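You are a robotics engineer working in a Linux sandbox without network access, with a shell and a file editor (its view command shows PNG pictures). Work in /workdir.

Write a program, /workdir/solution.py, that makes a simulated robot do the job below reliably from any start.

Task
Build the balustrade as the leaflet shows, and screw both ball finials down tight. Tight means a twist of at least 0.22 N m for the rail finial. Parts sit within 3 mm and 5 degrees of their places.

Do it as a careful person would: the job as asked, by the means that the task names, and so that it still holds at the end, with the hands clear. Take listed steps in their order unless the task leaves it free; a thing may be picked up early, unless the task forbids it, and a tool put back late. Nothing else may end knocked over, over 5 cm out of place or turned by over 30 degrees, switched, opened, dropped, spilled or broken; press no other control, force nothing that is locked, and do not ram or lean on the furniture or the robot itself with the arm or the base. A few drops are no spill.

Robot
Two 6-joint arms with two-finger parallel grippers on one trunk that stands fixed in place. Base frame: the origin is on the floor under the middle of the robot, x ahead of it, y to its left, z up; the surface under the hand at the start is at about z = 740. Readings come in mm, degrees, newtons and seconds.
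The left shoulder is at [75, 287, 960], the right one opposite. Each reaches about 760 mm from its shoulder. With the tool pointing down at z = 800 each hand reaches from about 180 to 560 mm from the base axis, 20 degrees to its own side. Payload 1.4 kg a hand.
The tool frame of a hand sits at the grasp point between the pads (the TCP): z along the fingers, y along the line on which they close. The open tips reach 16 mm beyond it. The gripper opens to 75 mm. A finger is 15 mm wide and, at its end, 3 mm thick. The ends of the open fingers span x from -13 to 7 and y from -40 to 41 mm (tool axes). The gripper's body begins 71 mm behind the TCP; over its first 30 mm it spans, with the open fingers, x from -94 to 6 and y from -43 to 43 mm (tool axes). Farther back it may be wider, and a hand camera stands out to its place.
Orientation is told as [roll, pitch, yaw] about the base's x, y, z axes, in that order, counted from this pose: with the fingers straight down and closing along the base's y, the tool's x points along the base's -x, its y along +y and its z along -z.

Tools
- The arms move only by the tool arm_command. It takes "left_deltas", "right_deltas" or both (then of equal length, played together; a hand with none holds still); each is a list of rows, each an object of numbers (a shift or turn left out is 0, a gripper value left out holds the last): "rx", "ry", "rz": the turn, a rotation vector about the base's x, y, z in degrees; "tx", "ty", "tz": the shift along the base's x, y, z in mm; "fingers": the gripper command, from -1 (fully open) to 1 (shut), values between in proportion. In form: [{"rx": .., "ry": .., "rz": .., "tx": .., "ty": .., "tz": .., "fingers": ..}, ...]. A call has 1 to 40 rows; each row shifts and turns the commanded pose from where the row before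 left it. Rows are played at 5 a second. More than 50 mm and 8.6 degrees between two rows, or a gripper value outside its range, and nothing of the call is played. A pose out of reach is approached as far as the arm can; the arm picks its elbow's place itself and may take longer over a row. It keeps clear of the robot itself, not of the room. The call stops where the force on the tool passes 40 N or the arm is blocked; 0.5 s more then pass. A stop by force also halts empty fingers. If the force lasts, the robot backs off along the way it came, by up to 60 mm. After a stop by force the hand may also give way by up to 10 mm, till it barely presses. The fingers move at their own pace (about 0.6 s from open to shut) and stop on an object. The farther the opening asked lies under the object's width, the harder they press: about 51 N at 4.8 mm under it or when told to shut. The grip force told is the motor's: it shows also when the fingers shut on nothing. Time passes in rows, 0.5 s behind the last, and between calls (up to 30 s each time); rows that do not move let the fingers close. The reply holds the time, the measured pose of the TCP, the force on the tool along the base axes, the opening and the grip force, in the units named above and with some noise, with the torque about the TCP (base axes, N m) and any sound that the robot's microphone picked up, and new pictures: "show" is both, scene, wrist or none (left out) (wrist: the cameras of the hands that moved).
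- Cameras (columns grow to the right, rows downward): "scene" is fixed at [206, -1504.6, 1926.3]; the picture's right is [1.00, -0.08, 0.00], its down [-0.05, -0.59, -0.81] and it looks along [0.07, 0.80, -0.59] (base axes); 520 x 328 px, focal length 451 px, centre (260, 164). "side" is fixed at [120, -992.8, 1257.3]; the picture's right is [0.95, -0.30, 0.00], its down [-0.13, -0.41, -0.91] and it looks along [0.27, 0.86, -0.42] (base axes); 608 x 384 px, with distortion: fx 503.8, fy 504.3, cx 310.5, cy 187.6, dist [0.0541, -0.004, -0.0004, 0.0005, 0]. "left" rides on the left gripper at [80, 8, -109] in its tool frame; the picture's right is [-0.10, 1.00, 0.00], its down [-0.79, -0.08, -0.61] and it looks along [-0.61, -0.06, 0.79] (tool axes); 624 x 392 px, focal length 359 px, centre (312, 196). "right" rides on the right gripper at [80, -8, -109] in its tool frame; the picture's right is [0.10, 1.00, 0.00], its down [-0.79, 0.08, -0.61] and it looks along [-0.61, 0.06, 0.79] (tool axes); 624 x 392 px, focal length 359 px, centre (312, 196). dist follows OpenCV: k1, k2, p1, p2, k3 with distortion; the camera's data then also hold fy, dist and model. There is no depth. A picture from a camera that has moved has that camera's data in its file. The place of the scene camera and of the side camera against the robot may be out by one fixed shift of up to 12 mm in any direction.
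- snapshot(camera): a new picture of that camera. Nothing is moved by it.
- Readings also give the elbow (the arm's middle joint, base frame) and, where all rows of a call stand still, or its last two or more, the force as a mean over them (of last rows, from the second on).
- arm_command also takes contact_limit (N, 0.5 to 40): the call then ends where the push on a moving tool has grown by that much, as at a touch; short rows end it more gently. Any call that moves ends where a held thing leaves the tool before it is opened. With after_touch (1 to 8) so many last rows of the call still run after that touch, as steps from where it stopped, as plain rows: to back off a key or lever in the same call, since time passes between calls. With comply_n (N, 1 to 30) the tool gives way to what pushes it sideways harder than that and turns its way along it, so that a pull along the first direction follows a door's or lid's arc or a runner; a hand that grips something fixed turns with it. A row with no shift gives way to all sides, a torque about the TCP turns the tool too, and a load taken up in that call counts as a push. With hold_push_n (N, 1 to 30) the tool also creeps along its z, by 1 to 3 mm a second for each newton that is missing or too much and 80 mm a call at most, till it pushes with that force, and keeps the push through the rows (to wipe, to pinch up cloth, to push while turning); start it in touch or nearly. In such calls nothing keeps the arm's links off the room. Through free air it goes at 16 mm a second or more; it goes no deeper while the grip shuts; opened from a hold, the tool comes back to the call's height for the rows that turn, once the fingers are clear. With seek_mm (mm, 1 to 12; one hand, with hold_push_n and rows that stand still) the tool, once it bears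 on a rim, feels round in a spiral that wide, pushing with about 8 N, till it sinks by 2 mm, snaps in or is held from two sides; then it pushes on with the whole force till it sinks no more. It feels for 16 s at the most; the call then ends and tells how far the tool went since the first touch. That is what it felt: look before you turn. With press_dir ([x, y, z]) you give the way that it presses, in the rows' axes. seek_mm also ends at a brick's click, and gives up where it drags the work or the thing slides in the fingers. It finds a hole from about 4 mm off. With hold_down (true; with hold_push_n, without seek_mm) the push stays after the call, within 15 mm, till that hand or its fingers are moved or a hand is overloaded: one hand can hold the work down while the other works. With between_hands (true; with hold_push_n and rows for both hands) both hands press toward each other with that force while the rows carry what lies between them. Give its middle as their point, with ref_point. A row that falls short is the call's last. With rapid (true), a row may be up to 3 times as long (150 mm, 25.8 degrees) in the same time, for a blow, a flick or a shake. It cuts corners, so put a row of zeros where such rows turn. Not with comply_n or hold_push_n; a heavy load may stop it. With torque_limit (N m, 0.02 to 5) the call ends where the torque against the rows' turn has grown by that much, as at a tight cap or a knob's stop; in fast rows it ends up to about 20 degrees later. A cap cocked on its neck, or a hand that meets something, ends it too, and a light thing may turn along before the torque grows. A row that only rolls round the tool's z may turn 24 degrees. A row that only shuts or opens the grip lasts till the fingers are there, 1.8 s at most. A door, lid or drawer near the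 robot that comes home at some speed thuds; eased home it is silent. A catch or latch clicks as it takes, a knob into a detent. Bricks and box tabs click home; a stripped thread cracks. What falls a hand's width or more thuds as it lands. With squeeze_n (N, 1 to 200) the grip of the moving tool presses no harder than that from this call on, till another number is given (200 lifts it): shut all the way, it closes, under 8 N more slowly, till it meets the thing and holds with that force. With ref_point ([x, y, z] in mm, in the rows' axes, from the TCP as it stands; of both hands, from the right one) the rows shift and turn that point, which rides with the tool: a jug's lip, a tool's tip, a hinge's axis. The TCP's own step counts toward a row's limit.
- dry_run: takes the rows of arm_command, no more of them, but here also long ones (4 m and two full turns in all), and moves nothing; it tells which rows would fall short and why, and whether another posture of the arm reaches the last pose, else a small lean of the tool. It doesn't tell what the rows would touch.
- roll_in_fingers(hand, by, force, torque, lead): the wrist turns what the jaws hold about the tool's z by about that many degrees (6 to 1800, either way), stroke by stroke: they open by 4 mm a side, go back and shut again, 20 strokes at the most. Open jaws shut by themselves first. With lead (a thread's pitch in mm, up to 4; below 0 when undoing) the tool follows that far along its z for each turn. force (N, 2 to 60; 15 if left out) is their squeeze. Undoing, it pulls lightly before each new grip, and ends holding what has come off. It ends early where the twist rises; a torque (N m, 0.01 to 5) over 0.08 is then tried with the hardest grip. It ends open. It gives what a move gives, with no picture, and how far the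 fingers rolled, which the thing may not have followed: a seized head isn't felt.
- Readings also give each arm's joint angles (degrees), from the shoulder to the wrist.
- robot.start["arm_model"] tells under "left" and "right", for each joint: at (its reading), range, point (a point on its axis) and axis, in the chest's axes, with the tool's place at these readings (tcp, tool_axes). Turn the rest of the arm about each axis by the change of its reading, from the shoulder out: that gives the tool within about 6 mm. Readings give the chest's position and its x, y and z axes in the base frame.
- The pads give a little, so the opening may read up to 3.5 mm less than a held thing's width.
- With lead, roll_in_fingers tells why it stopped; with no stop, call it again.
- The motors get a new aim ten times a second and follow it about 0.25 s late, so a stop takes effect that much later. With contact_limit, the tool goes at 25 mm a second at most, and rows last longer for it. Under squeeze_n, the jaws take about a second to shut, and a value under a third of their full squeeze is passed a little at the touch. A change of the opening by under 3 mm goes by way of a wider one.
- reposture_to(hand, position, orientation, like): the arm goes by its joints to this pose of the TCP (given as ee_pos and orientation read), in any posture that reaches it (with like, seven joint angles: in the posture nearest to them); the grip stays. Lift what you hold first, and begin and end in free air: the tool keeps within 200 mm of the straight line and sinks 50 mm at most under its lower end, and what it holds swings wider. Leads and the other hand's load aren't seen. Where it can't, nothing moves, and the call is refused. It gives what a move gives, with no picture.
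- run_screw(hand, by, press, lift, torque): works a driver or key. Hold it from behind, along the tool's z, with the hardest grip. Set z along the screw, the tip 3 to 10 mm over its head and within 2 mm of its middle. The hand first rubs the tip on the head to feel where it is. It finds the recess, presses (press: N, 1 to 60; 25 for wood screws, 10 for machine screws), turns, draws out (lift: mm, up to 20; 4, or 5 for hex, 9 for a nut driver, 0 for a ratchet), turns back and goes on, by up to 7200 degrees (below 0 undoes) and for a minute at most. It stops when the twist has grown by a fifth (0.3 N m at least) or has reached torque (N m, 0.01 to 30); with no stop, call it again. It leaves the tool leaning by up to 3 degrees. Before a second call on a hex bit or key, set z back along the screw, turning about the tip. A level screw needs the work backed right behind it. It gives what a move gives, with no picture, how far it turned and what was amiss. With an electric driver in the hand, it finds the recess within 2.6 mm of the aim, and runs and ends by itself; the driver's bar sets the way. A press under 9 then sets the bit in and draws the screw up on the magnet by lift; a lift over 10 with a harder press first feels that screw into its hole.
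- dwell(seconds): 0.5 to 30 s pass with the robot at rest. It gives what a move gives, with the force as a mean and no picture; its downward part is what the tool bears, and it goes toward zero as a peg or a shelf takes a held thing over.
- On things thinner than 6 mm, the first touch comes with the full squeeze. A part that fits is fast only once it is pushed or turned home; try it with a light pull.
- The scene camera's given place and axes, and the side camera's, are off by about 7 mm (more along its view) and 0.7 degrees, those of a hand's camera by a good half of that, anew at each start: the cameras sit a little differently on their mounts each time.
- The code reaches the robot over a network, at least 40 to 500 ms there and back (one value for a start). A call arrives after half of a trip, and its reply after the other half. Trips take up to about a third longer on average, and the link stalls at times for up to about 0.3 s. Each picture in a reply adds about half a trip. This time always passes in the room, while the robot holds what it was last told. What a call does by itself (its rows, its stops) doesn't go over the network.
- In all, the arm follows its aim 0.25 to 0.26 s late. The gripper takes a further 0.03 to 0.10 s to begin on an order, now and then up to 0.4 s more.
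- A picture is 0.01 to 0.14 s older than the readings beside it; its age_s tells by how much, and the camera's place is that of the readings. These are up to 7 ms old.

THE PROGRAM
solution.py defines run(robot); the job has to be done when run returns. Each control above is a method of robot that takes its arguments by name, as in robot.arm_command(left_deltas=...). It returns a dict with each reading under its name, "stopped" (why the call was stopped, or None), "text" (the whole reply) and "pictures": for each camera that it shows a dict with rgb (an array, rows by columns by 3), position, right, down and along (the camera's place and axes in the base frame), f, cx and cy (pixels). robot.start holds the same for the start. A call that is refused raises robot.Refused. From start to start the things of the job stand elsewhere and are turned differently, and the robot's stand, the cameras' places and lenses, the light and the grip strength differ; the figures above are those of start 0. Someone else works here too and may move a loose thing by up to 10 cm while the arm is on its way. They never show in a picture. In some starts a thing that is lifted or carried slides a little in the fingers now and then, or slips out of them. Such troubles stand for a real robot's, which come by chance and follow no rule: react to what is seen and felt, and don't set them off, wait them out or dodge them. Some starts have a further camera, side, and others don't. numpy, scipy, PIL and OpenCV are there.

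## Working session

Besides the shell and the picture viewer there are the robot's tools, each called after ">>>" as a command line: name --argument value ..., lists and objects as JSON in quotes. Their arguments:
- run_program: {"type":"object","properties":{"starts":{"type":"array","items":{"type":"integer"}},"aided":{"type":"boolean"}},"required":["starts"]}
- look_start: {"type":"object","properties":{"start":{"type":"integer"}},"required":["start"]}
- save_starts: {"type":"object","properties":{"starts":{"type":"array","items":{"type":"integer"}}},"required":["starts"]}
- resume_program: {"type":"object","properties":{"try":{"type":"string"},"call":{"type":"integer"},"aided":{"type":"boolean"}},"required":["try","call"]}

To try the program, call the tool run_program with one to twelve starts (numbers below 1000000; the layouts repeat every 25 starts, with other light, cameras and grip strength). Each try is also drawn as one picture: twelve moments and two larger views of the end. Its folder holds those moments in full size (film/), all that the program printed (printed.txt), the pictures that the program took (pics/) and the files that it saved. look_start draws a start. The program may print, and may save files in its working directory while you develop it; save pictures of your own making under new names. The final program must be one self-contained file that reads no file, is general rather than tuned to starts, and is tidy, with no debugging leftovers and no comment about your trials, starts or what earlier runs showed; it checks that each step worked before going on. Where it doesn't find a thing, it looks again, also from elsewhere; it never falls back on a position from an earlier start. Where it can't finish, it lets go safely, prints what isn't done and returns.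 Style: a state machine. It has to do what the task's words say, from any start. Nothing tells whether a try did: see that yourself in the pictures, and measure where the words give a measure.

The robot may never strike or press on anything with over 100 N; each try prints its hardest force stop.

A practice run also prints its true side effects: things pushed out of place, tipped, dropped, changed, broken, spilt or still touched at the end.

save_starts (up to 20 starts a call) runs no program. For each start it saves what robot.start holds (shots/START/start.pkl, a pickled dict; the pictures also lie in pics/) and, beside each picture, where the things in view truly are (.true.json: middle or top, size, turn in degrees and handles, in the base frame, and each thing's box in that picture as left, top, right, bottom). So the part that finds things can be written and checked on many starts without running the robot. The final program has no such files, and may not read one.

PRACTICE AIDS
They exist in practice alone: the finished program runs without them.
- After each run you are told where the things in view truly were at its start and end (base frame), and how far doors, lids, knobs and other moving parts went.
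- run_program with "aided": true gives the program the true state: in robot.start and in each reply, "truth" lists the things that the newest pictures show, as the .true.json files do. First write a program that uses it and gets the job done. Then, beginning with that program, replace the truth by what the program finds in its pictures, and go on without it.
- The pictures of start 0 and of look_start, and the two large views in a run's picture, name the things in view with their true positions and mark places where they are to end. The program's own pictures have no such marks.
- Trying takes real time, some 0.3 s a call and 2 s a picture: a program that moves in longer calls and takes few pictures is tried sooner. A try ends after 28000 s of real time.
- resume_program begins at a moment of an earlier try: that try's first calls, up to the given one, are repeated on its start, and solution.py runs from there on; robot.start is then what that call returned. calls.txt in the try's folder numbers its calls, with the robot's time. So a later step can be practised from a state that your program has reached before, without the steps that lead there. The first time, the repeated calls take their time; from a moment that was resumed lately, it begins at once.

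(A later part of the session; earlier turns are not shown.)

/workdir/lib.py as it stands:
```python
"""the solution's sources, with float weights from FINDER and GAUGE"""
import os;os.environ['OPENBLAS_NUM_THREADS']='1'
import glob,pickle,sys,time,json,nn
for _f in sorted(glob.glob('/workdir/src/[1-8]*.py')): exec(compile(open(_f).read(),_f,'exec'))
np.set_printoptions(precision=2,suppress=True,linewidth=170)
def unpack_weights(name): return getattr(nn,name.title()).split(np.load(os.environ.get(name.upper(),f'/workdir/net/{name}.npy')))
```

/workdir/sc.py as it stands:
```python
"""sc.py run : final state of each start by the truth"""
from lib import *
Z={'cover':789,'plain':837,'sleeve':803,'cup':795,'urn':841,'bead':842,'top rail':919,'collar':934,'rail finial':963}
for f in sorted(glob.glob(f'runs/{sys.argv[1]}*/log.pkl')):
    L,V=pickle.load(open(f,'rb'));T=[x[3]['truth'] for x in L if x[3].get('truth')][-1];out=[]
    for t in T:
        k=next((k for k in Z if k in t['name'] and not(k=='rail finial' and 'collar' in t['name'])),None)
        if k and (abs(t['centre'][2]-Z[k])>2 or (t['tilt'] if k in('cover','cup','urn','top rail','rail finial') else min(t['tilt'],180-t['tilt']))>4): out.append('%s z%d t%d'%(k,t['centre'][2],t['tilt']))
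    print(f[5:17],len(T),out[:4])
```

>>> run_program --starts '[308,305,323,313,318,309,322,301,316,321,319,324]' --aided true

```text
start 308: the program ran to its end; ended at 776 s after 385 calls; force stops 0; side effects: bal baluster2 is still touched; picture: runs/025_start308/film.png
truly, at the start (base frame, mm): balustrade base middle [665.0, 35.0, 844.0], turned -25.0 degrees; post foot cover middle [675.0, 258.0, 757.0], turned 104.0 degrees; post foot cover middle [382.0, 481.0, 749.0], turned -136.0 degrees; plain baluster middle [625.0, 371.0, 837.0], turned -95.0 degrees; plain baluster middle [620.0, 311.0, 837.0], turned -95.0 degrees; plain baluster middle [614.0, 251.0, 837.0], turned -95.0 degrees; baluster sleeve middle [520.0, 234.0, 778.0], turned 59.0 degrees; baluster cup middle [442.0, 386.0, 770.0], turned -149.0 degrees; baluster sleeve middle [349.0, -14.0, 763.0], turned 161.0 degrees; baluster bead middle [487.0, -159.0, 756.0], turned 15.0 degrees; baluster bead middle [556.0, -373.0, 771.0], turned -49.0 degrees; slim urn middle [452.0, -467.0, 771.0], turned -7.0 degrees; top rail middle [422.0, -11.0, 771.0], turned -89.0 degrees; finial collar middle [390.0, -452.0, 746.0], turned -13.0 degrees; finial collar middle [390.0, -295.0, 761.0], turned -90.0 degrees; rail finial middle [364.0, -390.0, 778.0], turned -84.0 degrees
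truly, at the end (base frame, mm): balustrade base middle [620.0, 62.0, 844.0], turned -26.0 degrees; post foot cover middle [675.0, 258.0, 757.0], turned 104.0 degrees; post foot cover middle [382.0, 481.0, 749.0], turned -136.0 degrees; plain baluster middle [625.0, 371.0, 837.0], turned -95.0 degrees; plain baluster middle [620.0, 311.0, 837.0], turned -95.0 degrees; plain baluster middle [400.0, 297.0, 981.0], turned 180.0 degrees; baluster sleeve middle [520.0, 234.0, 778.0], turned 59.0 degrees; baluster cup middle [340.0, 179.0, 755.0], turned 175.0 degrees; baluster sleeve middle [349.0, -14.0, 763.0], turned 161.0 degrees; baluster bead middle [487.0, -159.0, 756.0], turned 15.0 degrees; baluster bead middle [556.0, -373.0, 771.0], turned -49.0 degrees; slim urn middle [452.0, -467.0, 771.0], turned -7.0 degrees; top rail middle [421.0, -11.0, 771.0], turned -88.0 degrees; finial collar middle [390.0, -452.0, 746.0], turned -13.0 degrees; finial collar middle [390.0, -295.0, 761.0], turned -90.0 degrees; rail finial middle [364.0, -390.0, 778.0], turned -84.0 degrees
filled 0 troubles 16 cpu 71

start 305: the program ran to its end; ended at 1909 s after 665 calls; force stops 0; side effects: none; picture: runs/025_start305/film.png
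truly, at the start (base frame, mm): balustrade base middle [512.0, -145.0, 844.0], turned -93.0 degrees; post foot cover middle [383.0, 156.0, 764.0], turned -19.0 degrees; post foot cover middle [315.0, 317.0, 749.0], turned 70.0 degrees; plain baluster middle [508.0, 213.0, 837.0], turned -92.0 degrees; plain baluster middle [505.0, 153.0, 837.0], turned -92.0 degrees; plain baluster middle [502.0, 93.0, 837.0], turned -92.0 degrees; baluster sleeve middle [258.0, -18.0, 763.0], turned 169.0 degrees; baluster cup middle [407.0, 307.0, 758.0], turned 178.0 degrees; baluster sleeve middle [503.0, 47.0, 778.0], turned -172.0 degrees; baluster bead middle [468.0, -344.0, 771.0], turned 172.0 degrees; baluster bead middle [375.0, -597.0, 756.0], turned -57.0 degrees; slim urn middle [443.0, -640.0, 771.0], turned -127.0 degrees; top rail middle [319.0, -147.0, 771.0], turned -92.0 degrees; finial collar middle [290.0, -375.0, 761.0], turned -90.0 degrees; finial collar middle [394.0, -265.0, 746.0], turned 176.0 degrees; rail finial middle [542.0, -524.0, 778.0], turned 37.0 degrees
truly, at the end (base frame, mm): balustrade base middle [511.0, -145.0, 844.0], turned -94.0 degrees; post foot cover middle [502.0, -269.0, 789.0], turned -65.0 degrees; post foot cover middle [520.0, -20.0, 789.0], turned 95.0 degrees; plain baluster middle [511.0, -145.0, 837.0], turned -79.0 degrees; plain baluster middle [516.0, -85.0, 837.0], turned -137.0 degrees; plain baluster middle [507.0, -205.0, 837.0], turned -163.0 degrees; baluster sleeve middle [507.0, -205.0, 803.0], turned 98.0 degrees; baluster cup middle [511.0, -145.0, 795.0], turned 70.0 degrees; baluster sleeve middle [516.0, -86.0, 803.0], turned -123.0 degrees; baluster bead middle [506.0, -204.0, 842.0], turned -127.0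 degrees; baluster bead middle [515.0, -85.0, 842.0], turned 112.0 degrees; slim urn middle [511.0, -145.0, 841.0], turned -38.0 degrees; top rail middle [511.0, -144.0, 919.0], turned 86.0 degrees; finial collar middle [520.0, -21.0, 934.0], turned 72.0 degrees; finial collar middle [501.0, -269.0, 934.0], turned -50.0 degrees; rail finial middle [521.0, -20.0, 963.0], turned 107.0 degrees
filled 18 troubles 0 cpu 46

start 323: the program ran to its end; ended at 1765 s after 683 calls; force stops 0; side effects: none; picture: runs/025_start323/film.png
truly, at the start (base frame, mm): balustrade base middle [458.0, 0.0, 844.0], turned -89.0 degrees; post foot cover middle [391.0, 464.0, 749.0], turned -16.0 degrees; post foot cover middle [255.0, 446.0, 757.0], turned -170.0 degrees; plain baluster middle [472.0, 365.0, 837.0], turned -92.0 degrees; plain baluster middle [470.0, 305.0, 837.0], turned -92.0 degrees; plain baluster middle [468.0, 245.0, 837.0], turned -92.0 degrees; baluster sleeve middle [316.0, 116.0, 763.0], turned 85.0 degrees; baluster cup middle [376.0, 286.0, 770.0], turned 103.0 degrees; baluster sleeve middle [337.0, 220.0, 778.0], turned -9.0 degrees; baluster bead middle [366.0, -204.0, 771.0], turned 39.0 degrees; baluster bead middle [400.0, -483.0, 756.0], turned 56.0 degrees; slim urn middle [577.0, -321.0, 771.0], turned -75.0 degrees; top rail middle [253.0, 13.0, 771.0], turned -92.0 degrees; finial collar middle [240.0, -225.0, 761.0], turned -90.0 degrees; finial collar middle [348.0, -40.0, 746.0], turned -81.0 degrees; rail finial middle [247.0, -448.0, 763.0], turned -126.0 degrees
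truly, at the end (base frame, mm): balustrade base middle [459.0, 0.0, 844.0], turned -90.0 degrees; post foot cover middle [459.0, -126.0, 789.0], turned -21.0 degrees; post foot cover middle [458.0, 125.0, 789.0], turned -103.0 degrees; plain baluster middle [459.0, 0.0, 837.0], turned -121.0 degrees; plain baluster middle [458.0, 60.0, 837.0], turned -60.0 degrees; plain baluster middle [459.0, -60.0, 837.0], turned -134.0 degrees; baluster sleeve middle [460.0, -60.0, 803.0], turned -4.0 degrees; baluster cup middle [459.0, 0.0, 795.0], turned 145.0 degrees; baluster sleeve middle [459.0, 60.0, 803.0], turned -87.0 degrees; baluster bead middle [459.0, 60.0, 842.0], turned 130.0 degrees; baluster bead middle [460.0, -61.0, 842.0], turned 106.0 degrees; slim urn middle [459.0, 0.0, 841.0], turned 101.0 degrees; top rail middle [459.0, -1.0, 919.0], turned -89.0 degrees; finial collar middle [460.0, -125.0, 934.0], turned -36.0 degrees; finial collar middle [458.0, 124.0, 934.0], turned -74.0 degrees; rail finial middle [458.0, 125.0, 963.0], turned -91.0 degrees
filled 18 troubles 1 cpu 49

start 313: the program ran to its end; ended at 1759 s after 678 calls; force stops 0; side effects: none; picture: runs/025_start313/film.png
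truly, at the start (base frame, mm): balustrade base middle [450.0, -40.0, 844.0], turned -90.0 degrees; post foot cover middle [366.0, 382.0, 764.0], turned -166.0 degrees; post foot cover middle [210.0, 387.0, 761.0], turned 75.0 degrees; plain baluster middle [451.0, 337.0, 837.0], turned -87.0 degrees; plain baluster middle [454.0, 277.0, 837.0], turned -87.0 degrees; plain baluster middle [457.0, 217.0, 837.0], turned -87.0 degrees; baluster sleeve middle [495.0, 179.0, 778.0], turned 13.0 degrees; baluster cup middle [542.0, 252.0, 755.0], turned 25.0 degrees; baluster sleeve middle [331.0, 210.0, 778.0], turned -134.0 degrees; baluster bead middle [287.0, -505.0, 756.0], turned -13.0 degrees; baluster bead middle [214.0, -170.0, 756.0], turned 50.0 degrees; slim urn middle [533.0, -316.0, 762.0], turned 75.0 degrees; top rail middle [273.0, -11.0, 761.0], turned -122.0 degrees; finial collar middle [240.0, -275.0, 761.0], turned -90.0 degrees; finial collar middle [240.0, -345.0, 761.0], turned -90.0 degrees; rail finial middle [446.0, -237.0, 778.0], turned 69.0 degrees
truly, at the end (base frame, mm): balustrade base middle [451.0, -40.0, 844.0], turned -90.0 degrees; post foot cover middle [451.0, -166.0, 789.0], turned 177.0 degrees; post foot cover middle [451.0, 85.0, 789.0], turned -31.0 degrees; plain baluster middle [451.0, -100.0, 837.0], turned -70.0 degrees; plain baluster middle [451.0, -40.0, 837.0], turned -137.0 degrees; plain baluster middle [451.0, 20.0, 837.0], turned -116.0 degrees; baluster sleeve middle [451.0, 20.0, 803.0], turned 6.0 degrees; baluster cup middle [451.0, -41.0, 795.0], turned 15.0 degrees; baluster sleeve middle [451.0, -101.0, 803.0], turned 137.0 degrees; baluster bead middle [452.0, -101.0, 842.0], turned 101.0 degrees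; baluster bead middle [452.0, 20.0, 842.0], turned 152.0 degrees; slim urn middle [451.0, -41.0, 841.0], turned 77.0 degrees; top rail middle [452.0, -40.0, 919.0], turned -90.0 degrees; finial collar middle [452.0, -165.0, 934.0], turned -179.0 degrees; finial collar middle [451.0, 85.0, 934.0], turned 71.0 degrees; rail finial middle [451.0, -165.0, 963.0], turned 30.0 degrees
filled 18 troubles 0 cpu 42

start 318: the program ran to its end; ended at 1777 s after 716 calls; force stops 0; side effects: none; picture: runs/025_start318/film.png
truly, at the start (base frame, mm): balustrade base middle [504.0, 26.0, 844.0], turned 172.0 degrees; post foot cover middle [526.0, 339.0, 749.0], turned 125.0 degrees; post foot cover middle [235.0, 377.0, 764.0], turned 65.0 degrees; plain baluster middle [460.0, 375.0, 837.0], turned -90.0 degrees; plain baluster middle [460.0, 315.0, 837.0], turned -90.0 degrees; plain baluster middle [460.0, 255.0, 837.0], turned -90.0 degrees; baluster sleeve middle [458.0, 450.0, 763.0], turned 120.0 degrees; baluster cup middle [305.0, 265.0, 770.0], turned -144.0 degrees; baluster sleeve middle [411.0, 357.0, 778.0], turned -94.0 degrees; baluster bead middle [455.0, -394.0, 771.0], turned 49.0 degrees; baluster bead middle [324.0, -366.0, 771.0], turned 20.0 degrees; slim urn middle [535.0, -245.0, 761.0], turned -114.0 degrees; top rail middle [285.0, 5.0, 771.0], turned -96.0 degrees; finial collar middle [240.0, -225.0, 761.0], turned -90.0 degrees; finial collar middle [219.0, -443.0, 746.0], turned 80.0 degrees; rail finial middle [393.0, -201.0, 778.0], turned -171.0 degrees
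truly, at the end (base frame, mm): balustrade base middle [504.0, 118.0, 844.0], turned -151.0 degrees; post foot cover middle [394.0, 58.0, 789.0], turned 112.0 degrees; post foot cover middle [614.0, 178.0, 789.0], turned -39.0 degrees; plain baluster middle [504.0, 117.0, 837.0], turned -96.0 degrees; plain baluster middle [557.0, 146.0, 837.0], turned -97.0 degrees; plain baluster middle [452.0, 89.0, 837.0], turned -99.0 degrees; baluster sleeve middle [557.0, 146.0, 803.0], turned 101.0 degrees; baluster cup middle [504.0, 118.0, 795.0], turned -128.0 degrees; baluster sleeve middle [451.0, 89.0, 803.0], turned -110.0 degrees; baluster bead middle [451.0, 89.0, 842.0], turned 58.0 degrees; baluster bead middle [557.0, 146.0, 842.0], turned 13.0 degrees; slim urn middle [504.0, 117.0, 841.0], turned 112.0 degrees; top rail middle [503.0, 118.0, 919.0], turned 29.0 degrees; finial collar middle [614.0, 177.0, 934.0], turned 46.0 degrees; finial collar middle [395.0, 58.0, 934.0], turned 0.0 degrees; rail finial middle [614.0, 177.0, 963.0], turned -77.0 degrees
filled 18 troubles 0 cpu 42

start 309: the program ran to its end; ended at 1853 s after 752 calls; force stops 0; side effects: none; picture: runs/025_start309/film.png
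truly, at the start (base frame, mm): balustrade base middle [562.0, -103.0, 844.0], turned 2.0 degrees; post foot cover middle [407.0, 365.0, 749.0], turned 174.0 degrees; post foot cover middle [212.0, 68.0, 749.0], turned 177.0 degrees; plain baluster middle [460.0, 275.0, 837.0], turned -90.0 degrees; plain baluster middle [460.0, 215.0, 837.0], turned -90.0 degrees; plain baluster middle [460.0, 155.0, 837.0], turned -90.0 degrees; baluster sleeve middle [527.0, 347.0, 763.0], turned 91.0 degrees; baluster cup middle [516.0, 154.0, 763.0], turned -142.0 degrees; baluster sleeve middle [193.0, 359.0, 763.0], turned 55.0 degrees; baluster bead middle [284.0, -530.0, 756.0], turned -167.0 degrees; baluster bead middle [307.0, -384.0, 771.0], turned 0.0 degrees; slim urn middle [446.0, -344.0, 786.0], turned -111.0 degrees; top rail middle [277.0, -119.0, 761.0], turned -60.0 degrees; finial collar middle [240.0, -325.0, 761.0], turned -90.0 degrees; finial collar middle [240.0, -395.0, 761.0], turned -90.0 degrees; rail finial middle [508.0, -180.0, 757.0], turned 13.0 degrees
truly, at the end (base frame, mm): balustrade base middle [469.0, -52.0, 844.0], turned -14.0 degrees; post foot cover middle [347.0, -22.0, 789.0], turned 149.0 degrees; post foot cover middle [589.0, -81.0, 789.0], turned 63.0 degrees; plain baluster middle [410.0, -38.0, 837.0], turned -128.0 degrees; plain baluster middle [527.0, -66.0, 837.0], turned -117.0 degrees; plain baluster middle [469.0, -52.0, 837.0], turned -57.0 degrees; baluster sleeve middle [410.0, -37.0, 803.0], turned 42.0 degrees; baluster cup middle [468.0, -52.0, 795.0], turned 87.0 degrees; baluster sleeve middle [526.0, -67.0, 803.0], turned 57.0 degrees; baluster bead middle [526.0, -67.0, 842.0], turned -1.0 degrees;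 baluster bead middle [411.0, -38.0, 842.0], turned -38.0 degrees; slim urn middle [468.0, -52.0, 841.0], turned -113.0 degrees; top rail middle [469.0, -52.0, 919.0], turned 166.0 degrees; finial collar middle [348.0, -23.0, 934.0], turned 64.0 degrees; finial collar middle [591.0, -81.0, 934.0], turned 4.0 degrees; rail finial middle [347.0, -22.0, 963.0], turned 35.0 degrees
filled 18 troubles 0 cpu 44

start 322: the program ran to its end; ended at 1781 s after 633 calls; force stops 0; side effects: none; picture: runs/025_start322/film.png
truly, at the start (base frame, mm): balustrade base middle [464.0, 18.0, 844.0], turned -92.0 degrees; post foot cover middle [324.0, 418.0, 764.0], turned 11.0 degrees; post foot cover middle [239.0, 323.0, 764.0], turned -91.0 degrees; plain baluster middle [460.0, 375.0, 837.0], turned -90.0 degrees; plain baluster middle [460.0, 315.0, 837.0], turned -90.0 degrees; plain baluster middle [460.0, 255.0, 837.0], turned -90.0 degrees; baluster sleeve middle [253.0, 170.0, 751.0], turned -180.0 degrees; baluster cup middle [182.0, 232.0, 762.0], turned -80.0 degrees; baluster sleeve middle [185.0, 458.0, 763.0], turned 30.0 degrees; baluster bead middle [362.0, -437.0, 756.0], turned -82.0 degrees; baluster bead middle [431.0, -202.0, 771.0], turned 47.0 degrees; slim urn middle [258.0, -465.0, 771.0], turned 121.0 degrees; top rail middle [329.0, 31.0, 749.0], turned -94.0 degrees; finial collar middle [194.0, -60.0, 746.0], turned 167.0 degrees; finial collar middle [240.0, -295.0, 761.0], turned -90.0 degrees; rail finial middle [325.0, -355.0, 778.0], turned -97.0 degrees
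truly, at the end (base frame, mm): balustrade base middle [465.0, 18.0, 844.0], turned -92.0 degrees; post foot cover middle [461.0, -106.0, 789.0], turned 4.0 degrees; post foot cover middle [468.0, 143.0, 789.0], turned -171.0 degrees; plain baluster middle [463.0, -42.0, 837.0], turned -157.0 degrees; plain baluster middle [467.0, 78.0, 837.0], turned -134.0 degrees; plain baluster middle [465.0, 18.0, 837.0], turned 178.0 degrees; baluster sleeve middle [463.0, -42.0, 803.0], turned 27.0 degrees; baluster cup middle [464.0, 18.0, 795.0], turned 119.0 degrees; baluster sleeve middle [467.0, 78.0, 803.0], turned -145.0 degrees; baluster bead middle [466.0, 78.0, 842.0], turned 65.0 degrees; baluster bead middle [463.0, -42.0, 842.0], turned 88.0 degrees; slim urn middle [465.0, 19.0, 841.0], turned 101.0 degrees; top rail middle [465.0, 18.0, 919.0], turned -92.0 degrees; finial collar middle [468.0, 143.0, 934.0], turned -103.0 degrees; finial collar middle [461.0, -106.0, 934.0], turned 179.0 degrees; rail finial middle [468.0, 143.0, 963.0], turned -63.0 degrees
filled 18 troubles 0 cpu 38

start 301: the program ran to its end; ended at 1805 s after 614 calls; force stops 0; side effects: none; picture: runs/025_start301/film.png
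truly, at the start (base frame, mm): balustrade base middle [467.0, -37.0, 844.0], turned -89.0 degrees; post foot cover middle [275.0, 304.0, 764.0], turned -20.0 degrees; post foot cover middle [497.0, 197.0, 749.0], turned 14.0 degrees; plain baluster middle [440.0, 343.0, 837.0], turned -94.0 degrees; plain baluster middle [436.0, 283.0, 837.0], turned -94.0 degrees; plain baluster middle [432.0, 223.0, 837.0], turned -94.0 degrees; baluster sleeve middle [378.0, 175.0, 778.0], turned 1.0 degrees; baluster cup middle [372.0, 420.0, 762.0], turned 48.0 degrees; baluster sleeve middle [216.0, 114.0, 763.0], turned -1.0 degrees; baluster bead middle [448.0, -305.0, 771.0], turned -16.0 degrees; baluster bead middle [380.0, -504.0, 756.0], turned -44.0 degrees; slim urn middle [489.0, -407.0, 786.0], turned -147.0 degrees; top rail middle [260.0, -40.0, 771.0], turned -90.0 degrees; finial collar middle [240.0, -275.0, 761.0], turned -90.0 degrees; finial collar middle [343.0, -104.0, 746.0], turned -174.0 degrees; rail finial middle [339.0, -316.0, 778.0], turned 73.0 degrees
truly, at the end (base frame, mm): balustrade base middle [473.0, -35.0, 844.0], turned -90.0 degrees; post foot cover middle [472.0, -159.0, 789.0], turned -15.0 degrees; post foot cover middle [474.0, 90.0, 789.0], turned -99.0 degrees; plain baluster middle [474.0, 25.0, 837.0], turned -159.0 degrees; plain baluster middle [473.0, -35.0, 837.0], turned -111.0 degrees; plain baluster middle [472.0, -95.0, 837.0], turned -148.0 degrees; baluster sleeve middle [474.0, 25.0, 803.0], turned -65.0 degrees; baluster cup middle [473.0, -35.0, 795.0], turned -30.0 degrees; baluster sleeve middle [473.0, -95.0, 803.0], turned -153.0 degrees; baluster bead middle [473.0, -95.0, 842.0], turned 38.0 degrees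; baluster bead middle [474.0, 25.0, 842.0], turned 106.0 degrees; slim urn middle [474.0, -35.0, 841.0], turned 157.0 degrees; top rail middle [473.0, -35.0, 919.0], turned -90.0 degrees; finial collar middle [473.0, -159.0, 934.0], turned 144.0 degrees; finial collar middle [474.0, 89.0, 934.0], turned -157.0 degrees; rail finial middle [474.0, 90.0, 963.0], turned -157.0 degrees
filled 18 troubles 0 cpu 32

start 316: the program ran to its end; ended at 2148 s after 756 calls; force stops 0; side effects: none; picture: runs/025_start316/film.png
truly, at the start (base frame, mm): balustrade base middle [600.0, -27.0, 844.0], turned 27.0 degrees; post foot cover middle [642.0, 292.0, 749.0], turned -133.0 degrees; post foot cover middle [388.0, 421.0, 749.0], turned 43.0 degrees; plain baluster middle [560.0, 325.0, 837.0], turned -90.0 degrees; plain baluster middle [560.0, 265.0, 837.0], turned -90.0 degrees; plain baluster middle [560.0, 205.0, 837.0], turned -90.0 degrees; baluster sleeve middle [358.0, 229.0, 778.0], turned 60.0 degrees; baluster cup middle [293.0, 399.0, 755.0], turned 35.0 degrees; baluster sleeve middle [459.0, 419.0, 763.0], turned -65.0 degrees; baluster bead middle [562.0, -280.0, 771.0], turned -96.0 degrees; baluster bead middle [490.0, -240.0, 771.0], turned 43.0 degrees; slim urn middle [339.0, -498.0, 771.0], turned -137.0 degrees; top rail middle [379.0, -33.0, 771.0], turned -94.0 degrees; finial collar middle [299.0, -193.0, 746.0], turned -116.0 degrees; finial collar middle [340.0, -345.0, 761.0], turned -90.0 degrees; rail finial middle [498.0, -568.0, 756.0], turned -156.0 degrees
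truly, at the end (base frame, mm): balustrade base middle [510.0, -34.0, 844.0], turned 71.0 degrees; post foot cover middle [550.0, 84.0, 789.0], turned -109.0 degrees; post foot cover middle [469.0, -152.0, 789.0], turned 30.0 degrees; plain baluster middle [490.0, -91.0, 837.0], turned -90.0 degrees; plain baluster middle [529.0, 23.0, 837.0], turned -126.0 degrees; plain baluster middle [510.0, -34.0, 837.0], turned -78.0 degrees; baluster sleeve middle [529.0, 23.0, 803.0], turned -14.0 degrees; baluster cup middle [509.0, -34.0, 795.0], turned 70.0 degrees; baluster sleeve middle [490.0, -91.0, 803.0], turned -78.0 degrees; baluster bead middle [490.0, -91.0, 842.0], turned -26.0 degrees; baluster bead middle [530.0, 23.0, 842.0], turned -18.0 degrees; slim urn middle [510.0, -35.0, 841.0], turned -175.0 degrees; top rail middle [510.0, -34.0, 919.0], turned -109.0 degrees; finial collar middle [469.0, -152.0, 934.0], turned -129.0 degrees; finial collar middle [550.0, 84.0, 934.0], turned -87.0 degrees; rail finial middle [469.0, -152.0, 963.0], turned -87.0 degrees
filled 18 troubles 0 cpu 50

start 321: the program ran to its end; ended at 596 s after 268 calls; force stops 0; side effects: bal sleeve0 on the floor; bal cover1 is still touched; picture: runs/025_start321/film.png
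truly, at the start (base frame, mm): balustrade base middle [702.0, 96.0, 844.0], turned 168.0 degrees; post foot cover middle [507.0, 317.0, 764.0], turned 74.0 degrees; post foot cover middle [627.0, 449.0, 749.0], turned -130.0 degrees; plain baluster middle [560.0, 475.0, 837.0], turned -90.0 degrees; plain baluster middle [560.0, 415.0, 837.0], turned -90.0 degrees; plain baluster middle [560.0, 355.0, 837.0], turned -90.0 degrees; baluster sleeve middle [258.0, 426.0, 751.0], turned 89.0 degrees; baluster cup middle [468.0, 581.0, 755.0], turned 156.0 degrees; baluster sleeve middle [406.0, 363.0, 778.0], turned -142.0 degrees; baluster bead middle [594.0, -257.0, 756.0], turned 119.0 degrees; baluster bead middle [279.0, -99.0, 771.0], turned -45.0 degrees; slim urn middle [317.0, -305.0, 786.0], turned 52.0 degrees; top rail middle [360.0, 114.0, 771.0], turned -90.0 degrees; finial collar middle [296.0, 137.0, 746.0], turned -156.0 degrees; finial collar middle [416.0, -366.0, 746.0], turned 13.0 degrees; rail finial middle [434.0, 31.0, 763.0], turned 125.0 degrees
truly, at the end (base frame, mm): balustrade base middle [508.0, 125.0, 844.0], turned -90.0 degrees; post foot cover middle [361.0, 432.0, 764.0], turned 59.0 degrees; post foot cover middle [412.0, 468.0, 826.0], turned -131.0 degrees; plain baluster middle [447.0, 577.0, 837.0], turned -106.0 degrees; plain baluster middle [440.0, 507.0, 837.0], turned -109.0 degrees; plain baluster middle [415.0, 463.0, 837.0], turned -92.0 degrees; baluster sleeve middle [375.0, 412.0, 12.0], turned 85.0 degrees; baluster cup middle [475.0, 641.0, 755.0], turned 135.0 degrees; baluster sleeve middle [275.0, 503.0, 778.0], turned -156.0 degrees; baluster bead middle [594.0, -257.0, 756.0], turned 119.0 degrees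; baluster bead middle [279.0, -99.0, 771.0], turned -45.0 degrees; slim urn middle [317.0, -305.0, 786.0], turned 52.0 degrees; top rail middle [360.0, 114.0, 771.0], turned -90.0 degrees; finial collar middle [296.0, 137.0, 746.0], turned -156.0 degrees; finial collar middle [416.0, -366.0, 746.0], turned 13.0 degrees; rail finial middle [432.0, 31.0, 763.0], turned 124.0 degrees
filled 0 troubles 16 cpu 32

start 319: the program ran to its end; ended at 1990 s after 716 calls; force stops 0; side effects: none; picture: runs/025_start319/film.png
truly, at the start (base frame, mm): balustrade base middle [552.0, 439.0, 844.0], turned -104.0 degrees; post foot cover middle [321.0, 648.0, 749.0], turned -36.0 degrees; plain baluster middle [237.0, 626.0, 837.0], turned -45.0 degrees; plain baluster middle [279.0, 583.0, 837.0], turned -45.0 degrees; plain baluster middle [322.0, 541.0, 837.0], turned -45.0 degrees; baluster sleeve middle [286.0, 394.0, 763.0], turned -98.0 degrees; baluster cup middle [167.0, 573.0, 770.0], turned 89.0 degrees; baluster sleeve middle [192.0, 696.0, 763.0], turned 90.0 degrees; baluster bead middle [429.0, 62.0, 756.0], turned 45.0 degrees; baluster bead middle [658.0, 100.0, 771.0], turned -109.0 degrees; slim urn middle [605.0, -47.0, 786.0], turned 80.0 degrees; top rail middle [356.0, 220.0, 771.0], turned -46.0 degrees; finial collar middle [506.0, 46.0, 761.0], turned -45.0 degrees; finial collar middle [511.0, 163.0, 746.0], turned 156.0 degrees; rail finial middle [639.0, 180.0, 778.0], turned 127.0 degrees; rail finial middle [569.0, 130.0, 778.0], turned 9.0 degrees
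truly, at the end (base frame, mm): balustrade base middle [552.0, 439.0, 844.0], turned -105.0 degrees; post foot cover middle [584.0, 559.0, 789.0], turned -158.0 degrees; post foot cover middle [519.0, 318.0, 789.0], turned 167.0 degrees; plain baluster middle [537.0, 381.0, 837.0], turned -162.0 degrees; plain baluster middle [552.0, 439.0, 837.0], turned -54.0 degrees; plain baluster middle [568.0, 497.0, 837.0], turned -138.0 degrees; baluster sleeve middle [536.0, 381.0, 803.0], turned 168.0 degrees; baluster cup middle [552.0, 438.0, 795.0], turned 56.0 degrees; baluster sleeve middle [568.0, 496.0, 803.0], turned 68.0 degrees; baluster bead middle [536.0, 381.0, 842.0], turned 107.0 degrees; baluster bead middle [568.0, 496.0, 842.0], turned -22.0 degrees; slim urn middle [553.0, 439.0, 841.0], turned 83.0 degrees; top rail middle [552.0, 439.0, 919.0], turned -105.0 degrees; finial collar middle [584.0, 559.0, 934.0], turned -3.0 degrees; finial collar middle [520.0, 318.0, 934.0], turned -93.0 degrees; rail finial middle [520.0, 318.0, 963.0], turned 168.0 degrees
filled 18 troubles 1 cpu 35

start 324: the program ran to its end; ended at 1650 s after 685 calls; force stops 0; side effects: none; picture: runs/025_start324/film.png
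truly, at the start (base frame, mm): balustrade base middle [589.0, -84.0, 844.0], turned -17.0 degrees; post foot cover middle [514.0, 364.0, 757.0], turned 121.0 degrees; post foot cover middle [358.0, 255.0, 764.0], turned -122.0 degrees; plain baluster middle [510.0, 286.0, 837.0], turned -97.0 degrees; plain baluster middle [502.0, 226.0, 837.0], turned -97.0 degrees; plain baluster middle [494.0, 167.0, 837.0], turned -97.0 degrees; baluster sleeve middle [267.0, 311.0, 778.0], turned -178.0 degrees; baluster cup middle [353.0, 341.0, 770.0], turned -17.0 degrees; baluster sleeve middle [240.0, -124.0, 763.0], turned 7.0 degrees; baluster bead middle [452.0, -453.0, 771.0], turned -35.0 degrees; baluster bead middle [370.0, -550.0, 756.0], turned -178.0 degrees; slim urn middle [557.0, -336.0, 786.0], turned 158.0 degrees; top rail middle [310.0, -90.0, 771.0], turned -90.0 degrees; finial collar middle [305.0, -320.0, 761.0], turned -90.0 degrees; finial collar middle [429.0, -547.0, 746.0], turned -140.0 degrees; rail finial middle [373.0, -161.0, 763.0], turned -67.0 degrees
truly, at the end (base frame, mm): balustrade base middle [506.0, -61.0, 844.0], turned -46.0 degrees; post foot cover middle [420.0, 30.0, 789.0], turned 107.0 degrees; post foot cover middle [592.0, -152.0, 789.0], turned 178.0 degrees; plain baluster middle [506.0, -61.0, 837.0], turned -83.0 degrees; plain baluster middle [465.0, -18.0, 837.0], turned -84.0 degrees; plain baluster middle [547.0, -105.0, 837.0], turned -84.0 degrees; baluster sleeve middle [465.0, -17.0, 803.0], turned 160.0 degrees; baluster cup middle [506.0, -61.0, 795.0], turned -147.0 degrees; baluster sleeve middle [548.0, -105.0, 803.0], turned -112.0 degrees; baluster bead middle [465.0, -17.0, 842.0], turned -34.0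 degrees; baluster bead middle [548.0, -105.0, 842.0], turned -141.0 degrees; slim urn middle [506.0, -60.0, 841.0], turned -153.0 degrees; top rail middle [506.0, -61.0, 919.0], turned -46.0 degrees; finial collar middle [419.0, 30.0, 934.0], turned -172.0 degrees; finial collar middle [592.0, -152.0, 934.0], turned -164.0 degrees; rail finial middle [420.0, 29.0, 963.0], turned 16.0 degrees
filled 18 troubles 0 cpu 37
```

```bash
cd /workdir; cut -c1-420 runs/025_start308/dev.txt | head -32; echo; cut -c1-420 runs/025_start321/dev.txt | head -30; grep Trouble runs/025_start3{23,19}/dev.txt | cut -c1-300; python3 sc.py 025
```

```text
143/60 PLACE_BASE tow right h112 L65 -1 [-26.  15.] [665.9  35.  -24.7] -> [639.3  48.9 -25.3] F [-8.  4.] [1. 2. 1.] F [-8.  4.] [-6.  9.  1.] F [-8.  3.] [-5.  8.  1.] F [-7.  2.] [-5.  8.  1.] F [-7.  2.] [-5.  7.  0.] F [-7.  1.] [-4.  7.  0.] now [636.5  53.7 -25.4]
171/73 PLACE_BASE tow right h112 L65 -1 [-21.  21.] [636.7  53.4 -25.5] -> [613.3  70.4 -27.7] F [-6.  6.] [0. 3. 3.] F [-6.  6.] [2. 1. 3.] now [617.6  67.1 -27.2]
207/91 PLACE_BASE tow right h112 L65 -1 [ -0. -30.] [617.9  67.5 -27.1] -> [623.4  50.  -20.8] F [-0. -6.] [-3.  4. -1.] F [ 0. -6.] [-6.  6. -2.] F [ 1. -7.] [-5.  5. -2.] F [ 1. -7.] [-5.  4. -1.] F [ 2. -7.] [-5.  4. -1.] F [ 2. -8.] [-5.  3. -2.] now [616.3  53.4 -22.3]
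242/108 PLACE_BASE tow right h112 L65 -1 [26. 15.] [616.2  54.4 -22. ] -> [637.1  58.3 -27.6] F [6. 3.] [-4.  3. -0.] F [6. 3.] [-6.  6. -1.] F [7. 2.] [-6.  6. -1.] F [7. 2.] [-5.  6. -1.] F [8. 1.] [-5.  6. -1.] F [8. 1.] [-5.  5. -1.] now [625.3  60.6 -25.8]
272/122 PLACE_BASE tow right h112 L65 -1 [29. -8.] [624.9  60.1 -25.6] -> [652.6  49.7 -27. ] F [ 9. -2.] [ 5. -4.  0.] F [ 8. -2.] [-1.  0. -0.] now [647.   52.4 -27.5]
306/137 PLACE_BASE tow right h112 L70 -1 [ -8. -29.] [647.   52.7 -27.5] -> [645.2  37.3 -20.7] F [-1. -5.] [-0.  2.  1.] F [-1. -5.] [-3.  3.  1.] now [641.3  40.3 -21.5]
348/153 PLACE_BASE tow left h112 L65 -1 [15. 26.] [640.8  41.1 -21.8] -> [649.5  53.6 -28.6] F [3. 4.] [-2. -5. -0.] F [3. 5.] [-2. -4. -1.] now [645.3  50.9 -26.3]
387/167 PLACE_BASE tow right h112 L65 -1 [-21. -21.] [645.3  50.9 -26.4] -> [629.6  42.5 -20. ] F [-4. -4.] [ 3. -2.  2.] F [-4. -4.] [ 4. -2.  2.] now [633.2  41.4 -20.7]
420/184 PLACE_BASE tow right h112 L65 -1 [26. 15.] [633.2  41.9 -20.4] -> [654.4  45.9 -25.9] F [6. 3.] [-3.  2.  1.] F [6. 3.] [-6.  5.  1.] F [7. 3.] [-5.  5.  1.] F [7. 2.] [-4.  5.  1.] F [8. 2.] [-4.  5.  1.] F [8. 2.] [-4.  5.  1.] now [643.   49.7 -24.8]
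449/197 PLACE_BASE tow right h112 L65 -1 [-15. -26.] [644.2  49.5 -24.8] -> [634.6  37.3 -18. ] F [-3. -4.] [-1.  2.  1.] F [-2. -5.] [-1.  3.  1.] now [633.8  37.6 -18.4]
481/210 PLACE_BASE tow right h112 L65 -1 [ 8. 29.] [632.7  38.7 -18.8] -> [634.8  53.9 -25.6] F [1. 5.] [-1. -2.  2.] F [2. 5.] [-0. -3.  2.] now [635.1  50.6 -23.6]
512/223 PLACE_BASE tow right h112 L65 -1 [-21.  21.] [635.   50.  -23.7] -> [611.6  66.6 -26.1] F [-6.  6.] [-1.  2.  2.] F [-6.  6.] [0. 1. 2.] now [615.6  64.  -25.7]
547/240 PLACE_BASE tow right h112 L65 -1 [  8. -29.] [616.4  64.2 -25.5] -> [628.8  46.2 -20.1] F [ 2. -6.] [-3.  5.  0.] F [ 2. -7.] [-8.  8.  0.] F [ 3. -8.] [-7.  7.  0.] F [ 3. -9.] [-7.  5.  0.] F [ 4. -9.] [-4.  0. -0.] now [621.   48.4 -21.1]
581/257 PLACE_BASE tow right h112 L65 -1 [ 0. 30.] [620.9  48.8 -21. ] -> [615.3  66.3 -27.2] F [0. 6.] [ 1. -3.  1.] F [-0.  6.] [ 3. -6.  1.] F [-0.  7.] [ 3. -6.  1.] F [-0.  7.] [ 3. -5.  1.] F [-1.  8.] [ 3. -4.  1.] F [-1.  8.] [ 3. -3.  1.] now [619.8  60.2 -26.1]
618/273 PICK cup L-35 [442. 386. 770.] t0 REST e [ 1.2  0.6 -0.3] gap 36.3
631/280 SET_DOWN load [1.3 0.1 5.1] e [1.  1.3 0.2] seen [0] rel 
660/293 PICK rod L55 [615. 252. 837.] t0 REST e [ 0.8 -0.2  0.2] gap 10.7
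679/300 SET_DOWN Trouble: the right arm finds no clear way.
690/307 SET_DOWN Trouble: the right arm finds no clear way.
701/316 RECOVER Trouble: the right arm was held up: out of reach.
712/325 RECOVER Trouble: the right arm was held up: out of reach.
717/330 RECOVER Trouble: the right arm was held up: out of reach.
723/335 RECOVER Trouble: the right arm was held up: out of reach.
728/340 RECOVER Trouble: the right arm was held up: out of reach.
733/345 RECOVER Trouble: the right arm was held up: out of reach.
739/350 RECOVER Trouble: the right arm was held up: out of reach.
744/355 RECOVER Trouble: the right arm was held up: out of reach.
750/360 RECOVER Trouble: the right arm was held up: out of reach.
755/365 RECOVER Trouble: the right arm was held up: out of reach.
760/370 RECOVER Trouble: the right arm was held up: out of reach.
765/375 RECOVER Trouble: the right arm was held up: out of reach.
771/380 RECOVER Trouble: the right arm was held up: out of reach.

149/59 PLACE_BASE tow right h112 L65 -1 [-113.   65.] [703.3  96.8 -12.2] -> [586.4 146.8 -19.4] F [-7.  4.] [-6. 13.  2.] F [-7.  3.] [2. 3. 2.] F [-8.  2.] [4. 1. 2.] F [-9.  2.] [ 7. -4.  2.] F [-10.   2.] [-1.  4.  2.] now [589.3 148.3 -18.9]
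203/79 PLACE_BASE tow left h112 L65 1 [  0. 180.] [589.5 148.4 -19.1] -> [591.2 242.1  21.3] F [0. 5.] [ 2. -7.  1.] F [-1.  6.] [ 2. -3.  1.] F [-1.  6.] [ 2. -2.  1.] F [-2.  7.] [2. 1. 1.] F [-2.  7.] [ 2. -0.  0.] F [-3.  7.] [ 1. -2.  0.] F [-3.  7.] [ 0.  1. -0.] now [584.2 243.9  18.2]
252/98 PLACE_BASE tow right h112 L65 -1 [  90. -156.] [584.7 244.5  18.2] -> [621.9 155.7  58.1] F [ 3. -4.] [-5.  9.  2.] F [ 3. -6.] [-5.  6.  2.] F [ 3. -6.] [-0.  0.  2.] F [ 3. -6.] [0. 1. 2.] F [ 3. -7.] [ 5. -2.  2.] F [ 2. -7.] [ 4. -2.  1.] F [ 2. -6.] [-1.  4.  1.] now [626.1 161.6  55.7]
308/115 PLACE_BASE tow right h112 L65 -1 [ -8. -29.] [625.4 161.4  55.5] -> [613.7 135.1  57.7] F [-2. -8.] [ 3. -1.  1.] F [-3. -8.] [2. 1. 1.] now [614.8 138.7  56.8]
351/134 PLACE_BASE tow left h112 L59 1 [-180.    0.] [615.1 139.1  56.6] -> [516.5 119.2  95.8] F [-6.  0.] [2. 7. 1.] F [-7. -1.] [5. 8. 1.] F [-8. -2.] [3. 7. 1.] F [-9. -3.] [1. 5. 0.] F [-9. -4.] [1. 3. 0.] F [-10.  -4.] [-0.  1. -0.] F [-10.  -4.] [-2. -1. -1.] now [507.6 125.7  90.5]
357/136 CHOOSE Trouble: something is in the left arm's way.
369/144 CHOOSE Trouble: something is in the left arm's way.
382/152 CHOOSE Trouble: something is in the left arm's way.
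395/160 CHOOSE Trouble: something is in the left arm's way.
407/168 CHOOSE Trouble: something is in the left arm's way.
420/176 CHOOSE Trouble: something is in the left arm's way.
436/186 CHOOSE Trouble: something is in the left arm's way.
482/202 PICK cover L25 [628. 450. 749.] t0 REST e [ 1.4  2.4 -0.3] gap 48.6
488/204 SET_DOWN Trouble: something is in the left arm's way.
500/212 SET_DOWN Trouble: something is in the left arm's way.
514/220 SET_DOWN Trouble: something is in the left arm's way.
527/228 SET_DOWN Trouble: something is in the left arm's way.
540/236 SET_DOWN Trouble: something is in the left arm's way.
555/244 SET_DOWN Trouble: something is in the left arm's way.
569/252 SET_DOWN Trouble: something is in the left arm's way.
583/260 SET_DOWN Trouble: something is in the left arm's way.
595/268 SET_DOWN Trouble: something is in the left arm's way.
runs/025_start323/dev.txt:858/376 PICK rail R35 [252.  13. 771.] t0  e [-2.6  0.1 -0.3] gap 36.0 Trouble: the right arm was held up: stopped in row 7 (right hand): the held thing left the tool; the commanded pose is now the measured one.
runs/025_start319/dev.txt:314/111 PICK cover L0 [ 13. 490. 758.] t20 REST Trouble: the cover is gone.
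025_start301 16 []
025_start305 16 []
025_start308 16 ['cover z757 t20', 'cover z749 t0', 'plain z981 t90', 'sleeve z778 t0']
025_start309 16 []
025_start313 16 []
025_start316 16 []
025_start318 16 []
025_start319 16 []
025_start321 16 ['cover z764 t0', 'cover z826 t19', 'plain z837 t7', 'plain z837 t6']
025_start322 16 []
025_start323 16 []
025_start324 16 []
```

```bash
cd /workdir && cat lg.py; python3 lg.py 025_start321 126 150 | cut -c1-330
```

```text
"""lg.py run_start first last [kind] : one line per call"""
from lib import *
L,V=pickle.load(open(glob.glob(f'runs/{sys.argv[1]}*/log.pkl')[0],'rb'));a,b=int(sys.argv[2]),int(sys.argv[3]);kind=sys.argv[4] if len(sys.argv)>4 else None
np.set_printoptions(precision=1);t=0
for n,name,k,r,st,A in L:
    if a<=n<=b and 'clock' in r:
        h=k.get('hand') or('left' if 'left_deltas' in k else 'right');j=read_joints(r,h);cmd,goal,E=A[h];B=Build(SIDES[h],E);p=B.tool(j)[0]
        T=[x for x in r.get('truth') or [] if kind and kind in x['name']];T=min(T,key=lambda x:norm(p-x['centre']),default=None)
        print(n,'%.1fs'%(r['clock']-t),h[0],k.get(h+'_deltas',name),'P' if 'show' in k else '',p,'miss',p-B.tool(goal)[0],'dj',j-goal,'F',np.array(r[h+'_ft_force']).round(),'g',r[h+'_finger_gap'],*(([int(x) for x in T['centre']],T['tilt']) if T else ()),*((j,r['stopped'],[x for x in r['text'].split('\n') if 'reach' in x]) if r['stopped'] or 'reach' in r['text'] else ()))
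    t=r.get('clock',t)
126 2.0s l 7  [582.  247.3 852.3] miss [1.1 3.8 0.4] dj [ 0.1  0.3  0.2 -1.   1.3  0.5] F [15.  2. -2.] g 24.8
127 2.0s l 7  [556.  244.9 851.9] miss [0.8 1.3 0. ] dj [-0.1  0.3 -0.  -0.5  1.2  0.8] F [13.  2. -0.] g 24.8
128 2.1s l 7  [529.1 242.6 851.5] miss [-0.5 -1.  -0.4] dj [-0.3  0.1  0.4 -0.7  0.7  0.6] F [11.  2. -0.] g 24.1
129 2.0s l 7  [500.8 241.6 851.2] miss [-3.  -2.  -0.7] dj [-0.7 -0.1  0.6 -0.2  1.1  1.2] F [10.  2. -1.] g 24.8
130 1.2s l 3  [501.5 244.4 851.9] miss [0.7 2.8 0.8] dj [ 0.3 -0.   0.1 -0.4  0.3 -0.2] F [ 1.  1. -1.] g 24.8
131 1.1s l 1  [501.6 244.3 851.8] miss [0.7 2.7 0.7] dj [ 0.3  0.   0.1 -0.4  0.3 -0.1] F [-2.  2. -1.] g 49.6
132 2.6s l 10  [504.6 243.7 961.8] miss [3.8 2.1 0.7] dj [ 0.4  0.7 -0.9  0.   0.3 -0.2] F [ 0.  1. -2.] g 49.6
133 3.5s l 14  [388.2  59.2 969.8] miss [ 2.2 -0.8 -0.5] dj [ 0.1  0.6 -0.7  0.2 -0.1 -0. ] F [-3.  4. -2.] g 0.0
134 0.9s l 1 P [387.2  59.7 969.2] miss [ 1.2 -0.4 -1. ] dj [ 0.1  0.6 -0.7  0.4 -0.2 -0.1] F [-3.  4. -3.] g 0.0
135 5.2s l 17  [487.6 351.4 835.7] miss [26.9 -2.2 30.8] dj [-1.1 -2.4 -2.9 -0.6  1.7 -0.2] F [-4. -8. 12.] g 0.0
136 0.8s l 1  [490.5 347.7 839. ] miss [ 2.9 -3.8  3.4] dj [-0.6 -0.3 -0.2 -0.1  0.2  0. ] F [-3. -3.  5.] g 0.0
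137 2.1s l 4  [491.7 347.2 840.3] miss [ 1.2 -0.5  1.3] dj [-0.1 -0.1 -0.2  0.   0.  -0. ] F [-3.  0. -0.] g 11.9
138 1.4s l 4  [491.5 347.  862.8] miss [ 1.2 -0.7 -1.2] dj [-0.1  0.6 -0.8  0.6  0.1  0. ] F [-2.  0. -3.] g 11.9
139 1.4s l 4  [492.  347.  887.5] miss [ 2.  -0.6 -1.3] dj [-0.1  0.8 -1.   0.6  0.1  0. ] F [ 0. -1. -2.] g 11.9
140 1.5s l 4  [490.9 346.9 912.2] miss [ 1.1 -0.7 -1.5] dj [-0.2  0.7 -0.7  0.5  0.1  0. ] F [ 0. -1. -2.] g 11.9
141 1.4s l 4  [491.2 347.  937.4] miss [ 1.5 -0.5 -1.1] dj [-0.1  0.7 -0.7  0.4  0.1  0.1] F [-0. -0. -3.] g 11.9
142 1.4s l 4  [491.  346.8 963.1] miss [ 1.5 -0.7 -0.3] dj [-0.1  0.6 -0.8  0.5  0.1 -0. ] F [ 0.  0. -2.] g 11.9
143 2.3s l 8  [493.8 362.1 839.2] miss [33.1  8.4 34.4] dj [-0.  -2.4 -2.9 -2.5  2.6 -0.2] F [ 1. -1. 16.] g 0.3
144 1.1s l 2  [495.7 363.8 843.1] miss [2.  1.7 3.9] dj [ 0.  -0.4 -0.1 -0.2  0.5 -0.1] F [-3.  0.  1.] g 0.3
145 2.1s l 4  [496.1 363.8 843.6] miss [0.4 0.1 0.5] dj [-0.  -0.  -0.1  0.   0.1 -0. ] F [-3. -0. -0.] g 12.2
146 1.4s l 4  [497.6 363.4 867.3] miss [ 2.1 -0.3 -0.7] dj [-0.1  0.5 -0.5  0.1  0.1 -0.1] F [ 0.  0. -2.] g 12.2
147 1.5s l 4  [496.7 363.8 892.2] miss [ 1.4  0.1 -0.6] dj [-0.   0.4 -0.3 -0.   0.1 -0.1] F [ 0. -0. -3.] g 12.2
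148 1.4s l 4  [497.  364.  916.8] miss [ 1.9  0.4 -0.9] dj [-0.   0.5 -0.3 -0.1  0.1 -0.1] F [ 0.  0. -3.] g 12.2
149 1.4s l 4  [496.  363.7 942. ] miss [ 1.1  0.1 -0.6] dj [-0.   0.2 -0.1 -0.2  0.1 -0.1] F [ 0.  1. -3.] g 12.2
150 1.5s l 4  [496.2 363.7 966.4] miss [ 1.5  0.1 -1. ] dj [-0.   0.3 -0.  -0.3  0.1 -0.1] F [ 1.  0. -3.] g 12.2
```

```bash
cd /workdir && python3 lg.py 025_start308 293 322 | cut -c1-330
```

```text
293 2.0s l 7  [608.  251.5 868.3] miss [-1.8 -0.3 -3.1] dj [-0.1  0.3 -0.4  1.1  0.3  0.4] F [ 0.  0. -3.] g 10.7
294 5.6s l 24  [399.5 309.5 809.4] miss [-0.6  0.  -0.6] dj [ 0.   0.5 -0.7  0.9 -0.1  0.2] F [-3.  3. -0.] g 10.7
295 0.8s l 1 P [399.8 309.5 809.5] miss [-0.3  0.  -0.5] dj [ 0.   0.5 -0.7  0.9 -0.1  0.2] F [-2.  2.  1.] g 10.7
296 7.4s r 31  [263.5 171.8 833. ] miss [-0.7 -0.6 -3.3] dj [ 0.   0.4  0.2 -0.4 -0.  -0.2] F [-2. -3.  2.] g 0.0
297 0.8s r 1 P [264.4 173.3 834.4] miss [ 0.1  0.8 -1.8] dj [ 0.   0.4  0.2 -1.  -0.  -0.1] F [-1. -3.  1.] g 0.0
298 0.9s l 1 P [400.2 309.3 809.5] miss [ 0.6 -0.6 -0.3] dj [-0.1  0.6 -0.9  0.9  0.   0.1] F [-3.  2. -1.] g 10.7
299 2.6s r 9  [307.9 269.6 831.1] miss [-2.1 -1.6 -1.7] dj [ 0.  -0.2  1.  -0.9  0.4 -0.1] F [-3. -4.  2.] g 0.0
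300 0.8s r 1 P [308.4 269.5 831.4] miss [-1.6 -1.7 -1.5] dj [ 0.  -0.2  0.9 -0.9  0.1 -0.2] F [-2. -6.  3.] g 0.0
301 2.7s l 1  [400.3 308.7 809.4] miss [ 0.9 -1.3 -0.4] dj [-0.2  0.7 -1.   1.   0.   0.1] F [-2.  2.  1.] g 10.7
302 1.4s l 4  [400.4 308.7 834.7] miss [ 0.9 -1.3 -0.1] dj [-0.2  0.5 -0.7  0.6  0.  -0. ] F [-0. -0. -2.] g 10.7
303 1.4s l 4  [399.8 308.8 859.5] miss [ 0.2 -1.1 -0.3] dj [-0.2  0.4 -0.5  0.5  0.  -0. ] F [-0.  0. -3.] g 10.7
304 1.4s l 4  [400.1 308.7 884.5] miss [ 0.5 -1.3 -0.3] dj [-0.2  0.5 -0.6  0.7  0.  -0. ] F [-1.  0. -3.] g 10.7
305 1.3s r 4  [309.6 270.1 832.6] miss [ 1.3 -0.5  0.6] dj [-0.1 -0.1  0.  -0.   0.1  0.1] F [-0.  2. -1.] g 12.0
306 1.4s r 4  [309.9 270.4 861.4] miss [ 1.6 -0.1  4.4] dj [-0.2 -0.5  0.2 -0.4  0.2  0.1] F [ 0.  1. -2.] g 12.0
307 1.4s r 4  [309.1 268.2 881. ] miss [ 0.8 -2.3 -1. ] dj [-0.2 -0.2  0.6 -0.3  0.1  0.1] F [-0. -1. -2.] g 12.0
308 2.4s l 1  [400.6 308.2 885.6] miss [ 0.9 -1.8  0.8] dj [-0.2  0.4 -0.7  0.8  0.  -0.1] F [-0. -0. -2.] g 10.7
309 1.4s l 4  [400.4 308.1 910. ] miss [ 0.7 -1.8  0.2] dj [-0.3  0.5 -0.7  0.7 -0.  -0.1] F [ 0. -0. -3.] g 10.7
310 1.4s r 4  [310.6 267.5 880.9] miss [ 1.3 -0.9 -1. ] dj [-0.1  0.1  0.   0.   0.  -0. ] F [ 0.  2. -0.] g 23.9
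311 1.4s r 4  [309.7 267.  908.5] miss [ 0.4 -1.4  1.6] dj [-0.1 -0.4  0.2  0.2 -0.  -0. ] F [-0. -0. -2.] g 23.9
312 1.4s r 4  [309.7 267.2 932.8] miss [ 0.5 -1.2  1. ] dj [-0.1 -0.3  0.2  0.2  0.1 -0. ] F [-1. -1. -2.] g 23.9
313 1.4s r 4  [309.3 266.3 958.1] miss [ 0.  -2.1  1.2] dj [-0.1 -0.5  0.4  0.3  0.  -0. ] F [-0.  0. -3.] g 23.9
314 0.7s r 4  [309.3 266.1 958.5] miss [  0.   -2.3 -23.4] dj [-0.1  1.3  3.1 -4.  -0.  -0. ] F [-1. -1. -3.] g 23.9 [  70.5   36.8   -3.7 -101.9  -18.1   -8.4] None ['right hand out of reach, approached as far as the arm can: row 1 (row 1: the arm would meet the other arm; short by 5.0 mm and 0.0 degrees)']
315 0.9s r reposture_to  [309.  266.1 957.3] miss [-0.3 -0.  -1.2] dj [ 0.   0.1 -0.   0.1  0.   0.1] F [ 0.  0. -0.] g 23.9
316 0.8s l reposture_to  [400.6 308.  910.9] miss [-0.3  0.3 -0.2] dj [ 0.1 -0.   0.   0.  -0.1  0.1] F [ 0. -0. -1.] g 10.7
317 1.3s l 1  [400.6 308.  910.8] miss [-0.3  0.2 -0.3] dj [ 0.1  0.   0.   0.  -0.1  0.1] F [ 0.  1. -1.] g 10.7
318 1.4s l 4  [400.6 307.8 936.2] miss [-0.4  0.1  0. ] dj [-0.   0.   0.   0.1 -0.  -0.1] F [ 0.  1. -3.] g 10.7
319 1.4s l 4  [400.  307.7 960.4] miss [-1.  -0.  -0.8] dj [-0.1 -0.1  0.3 -0.  -0.  -0.2] F [-0. -0. -3.] g 10.7
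320 1.4s l 4  [399.8 307.9 985.6] miss [-1.3  0.1 -0.6] dj [-0.  -0.1  0.4  0.  -0.  -0.1] F [-1.  1. -3.] g 10.7
321 1.4s r 4  [308.8 266.3 957.4] miss [-0.2  0.2  0.1] dj [ 0.  0. -0.  0. -0.  0.] F [ 0. -1. -1.] g 35.9
322 1.3s r 4  [308.9 266.5 980.3] miss [-0.   0.5 -1.9] dj [ 0.   0.3 -0.3  0.3 -0.  -0. ] F [ 0. -1. -2.] g 35.9
```

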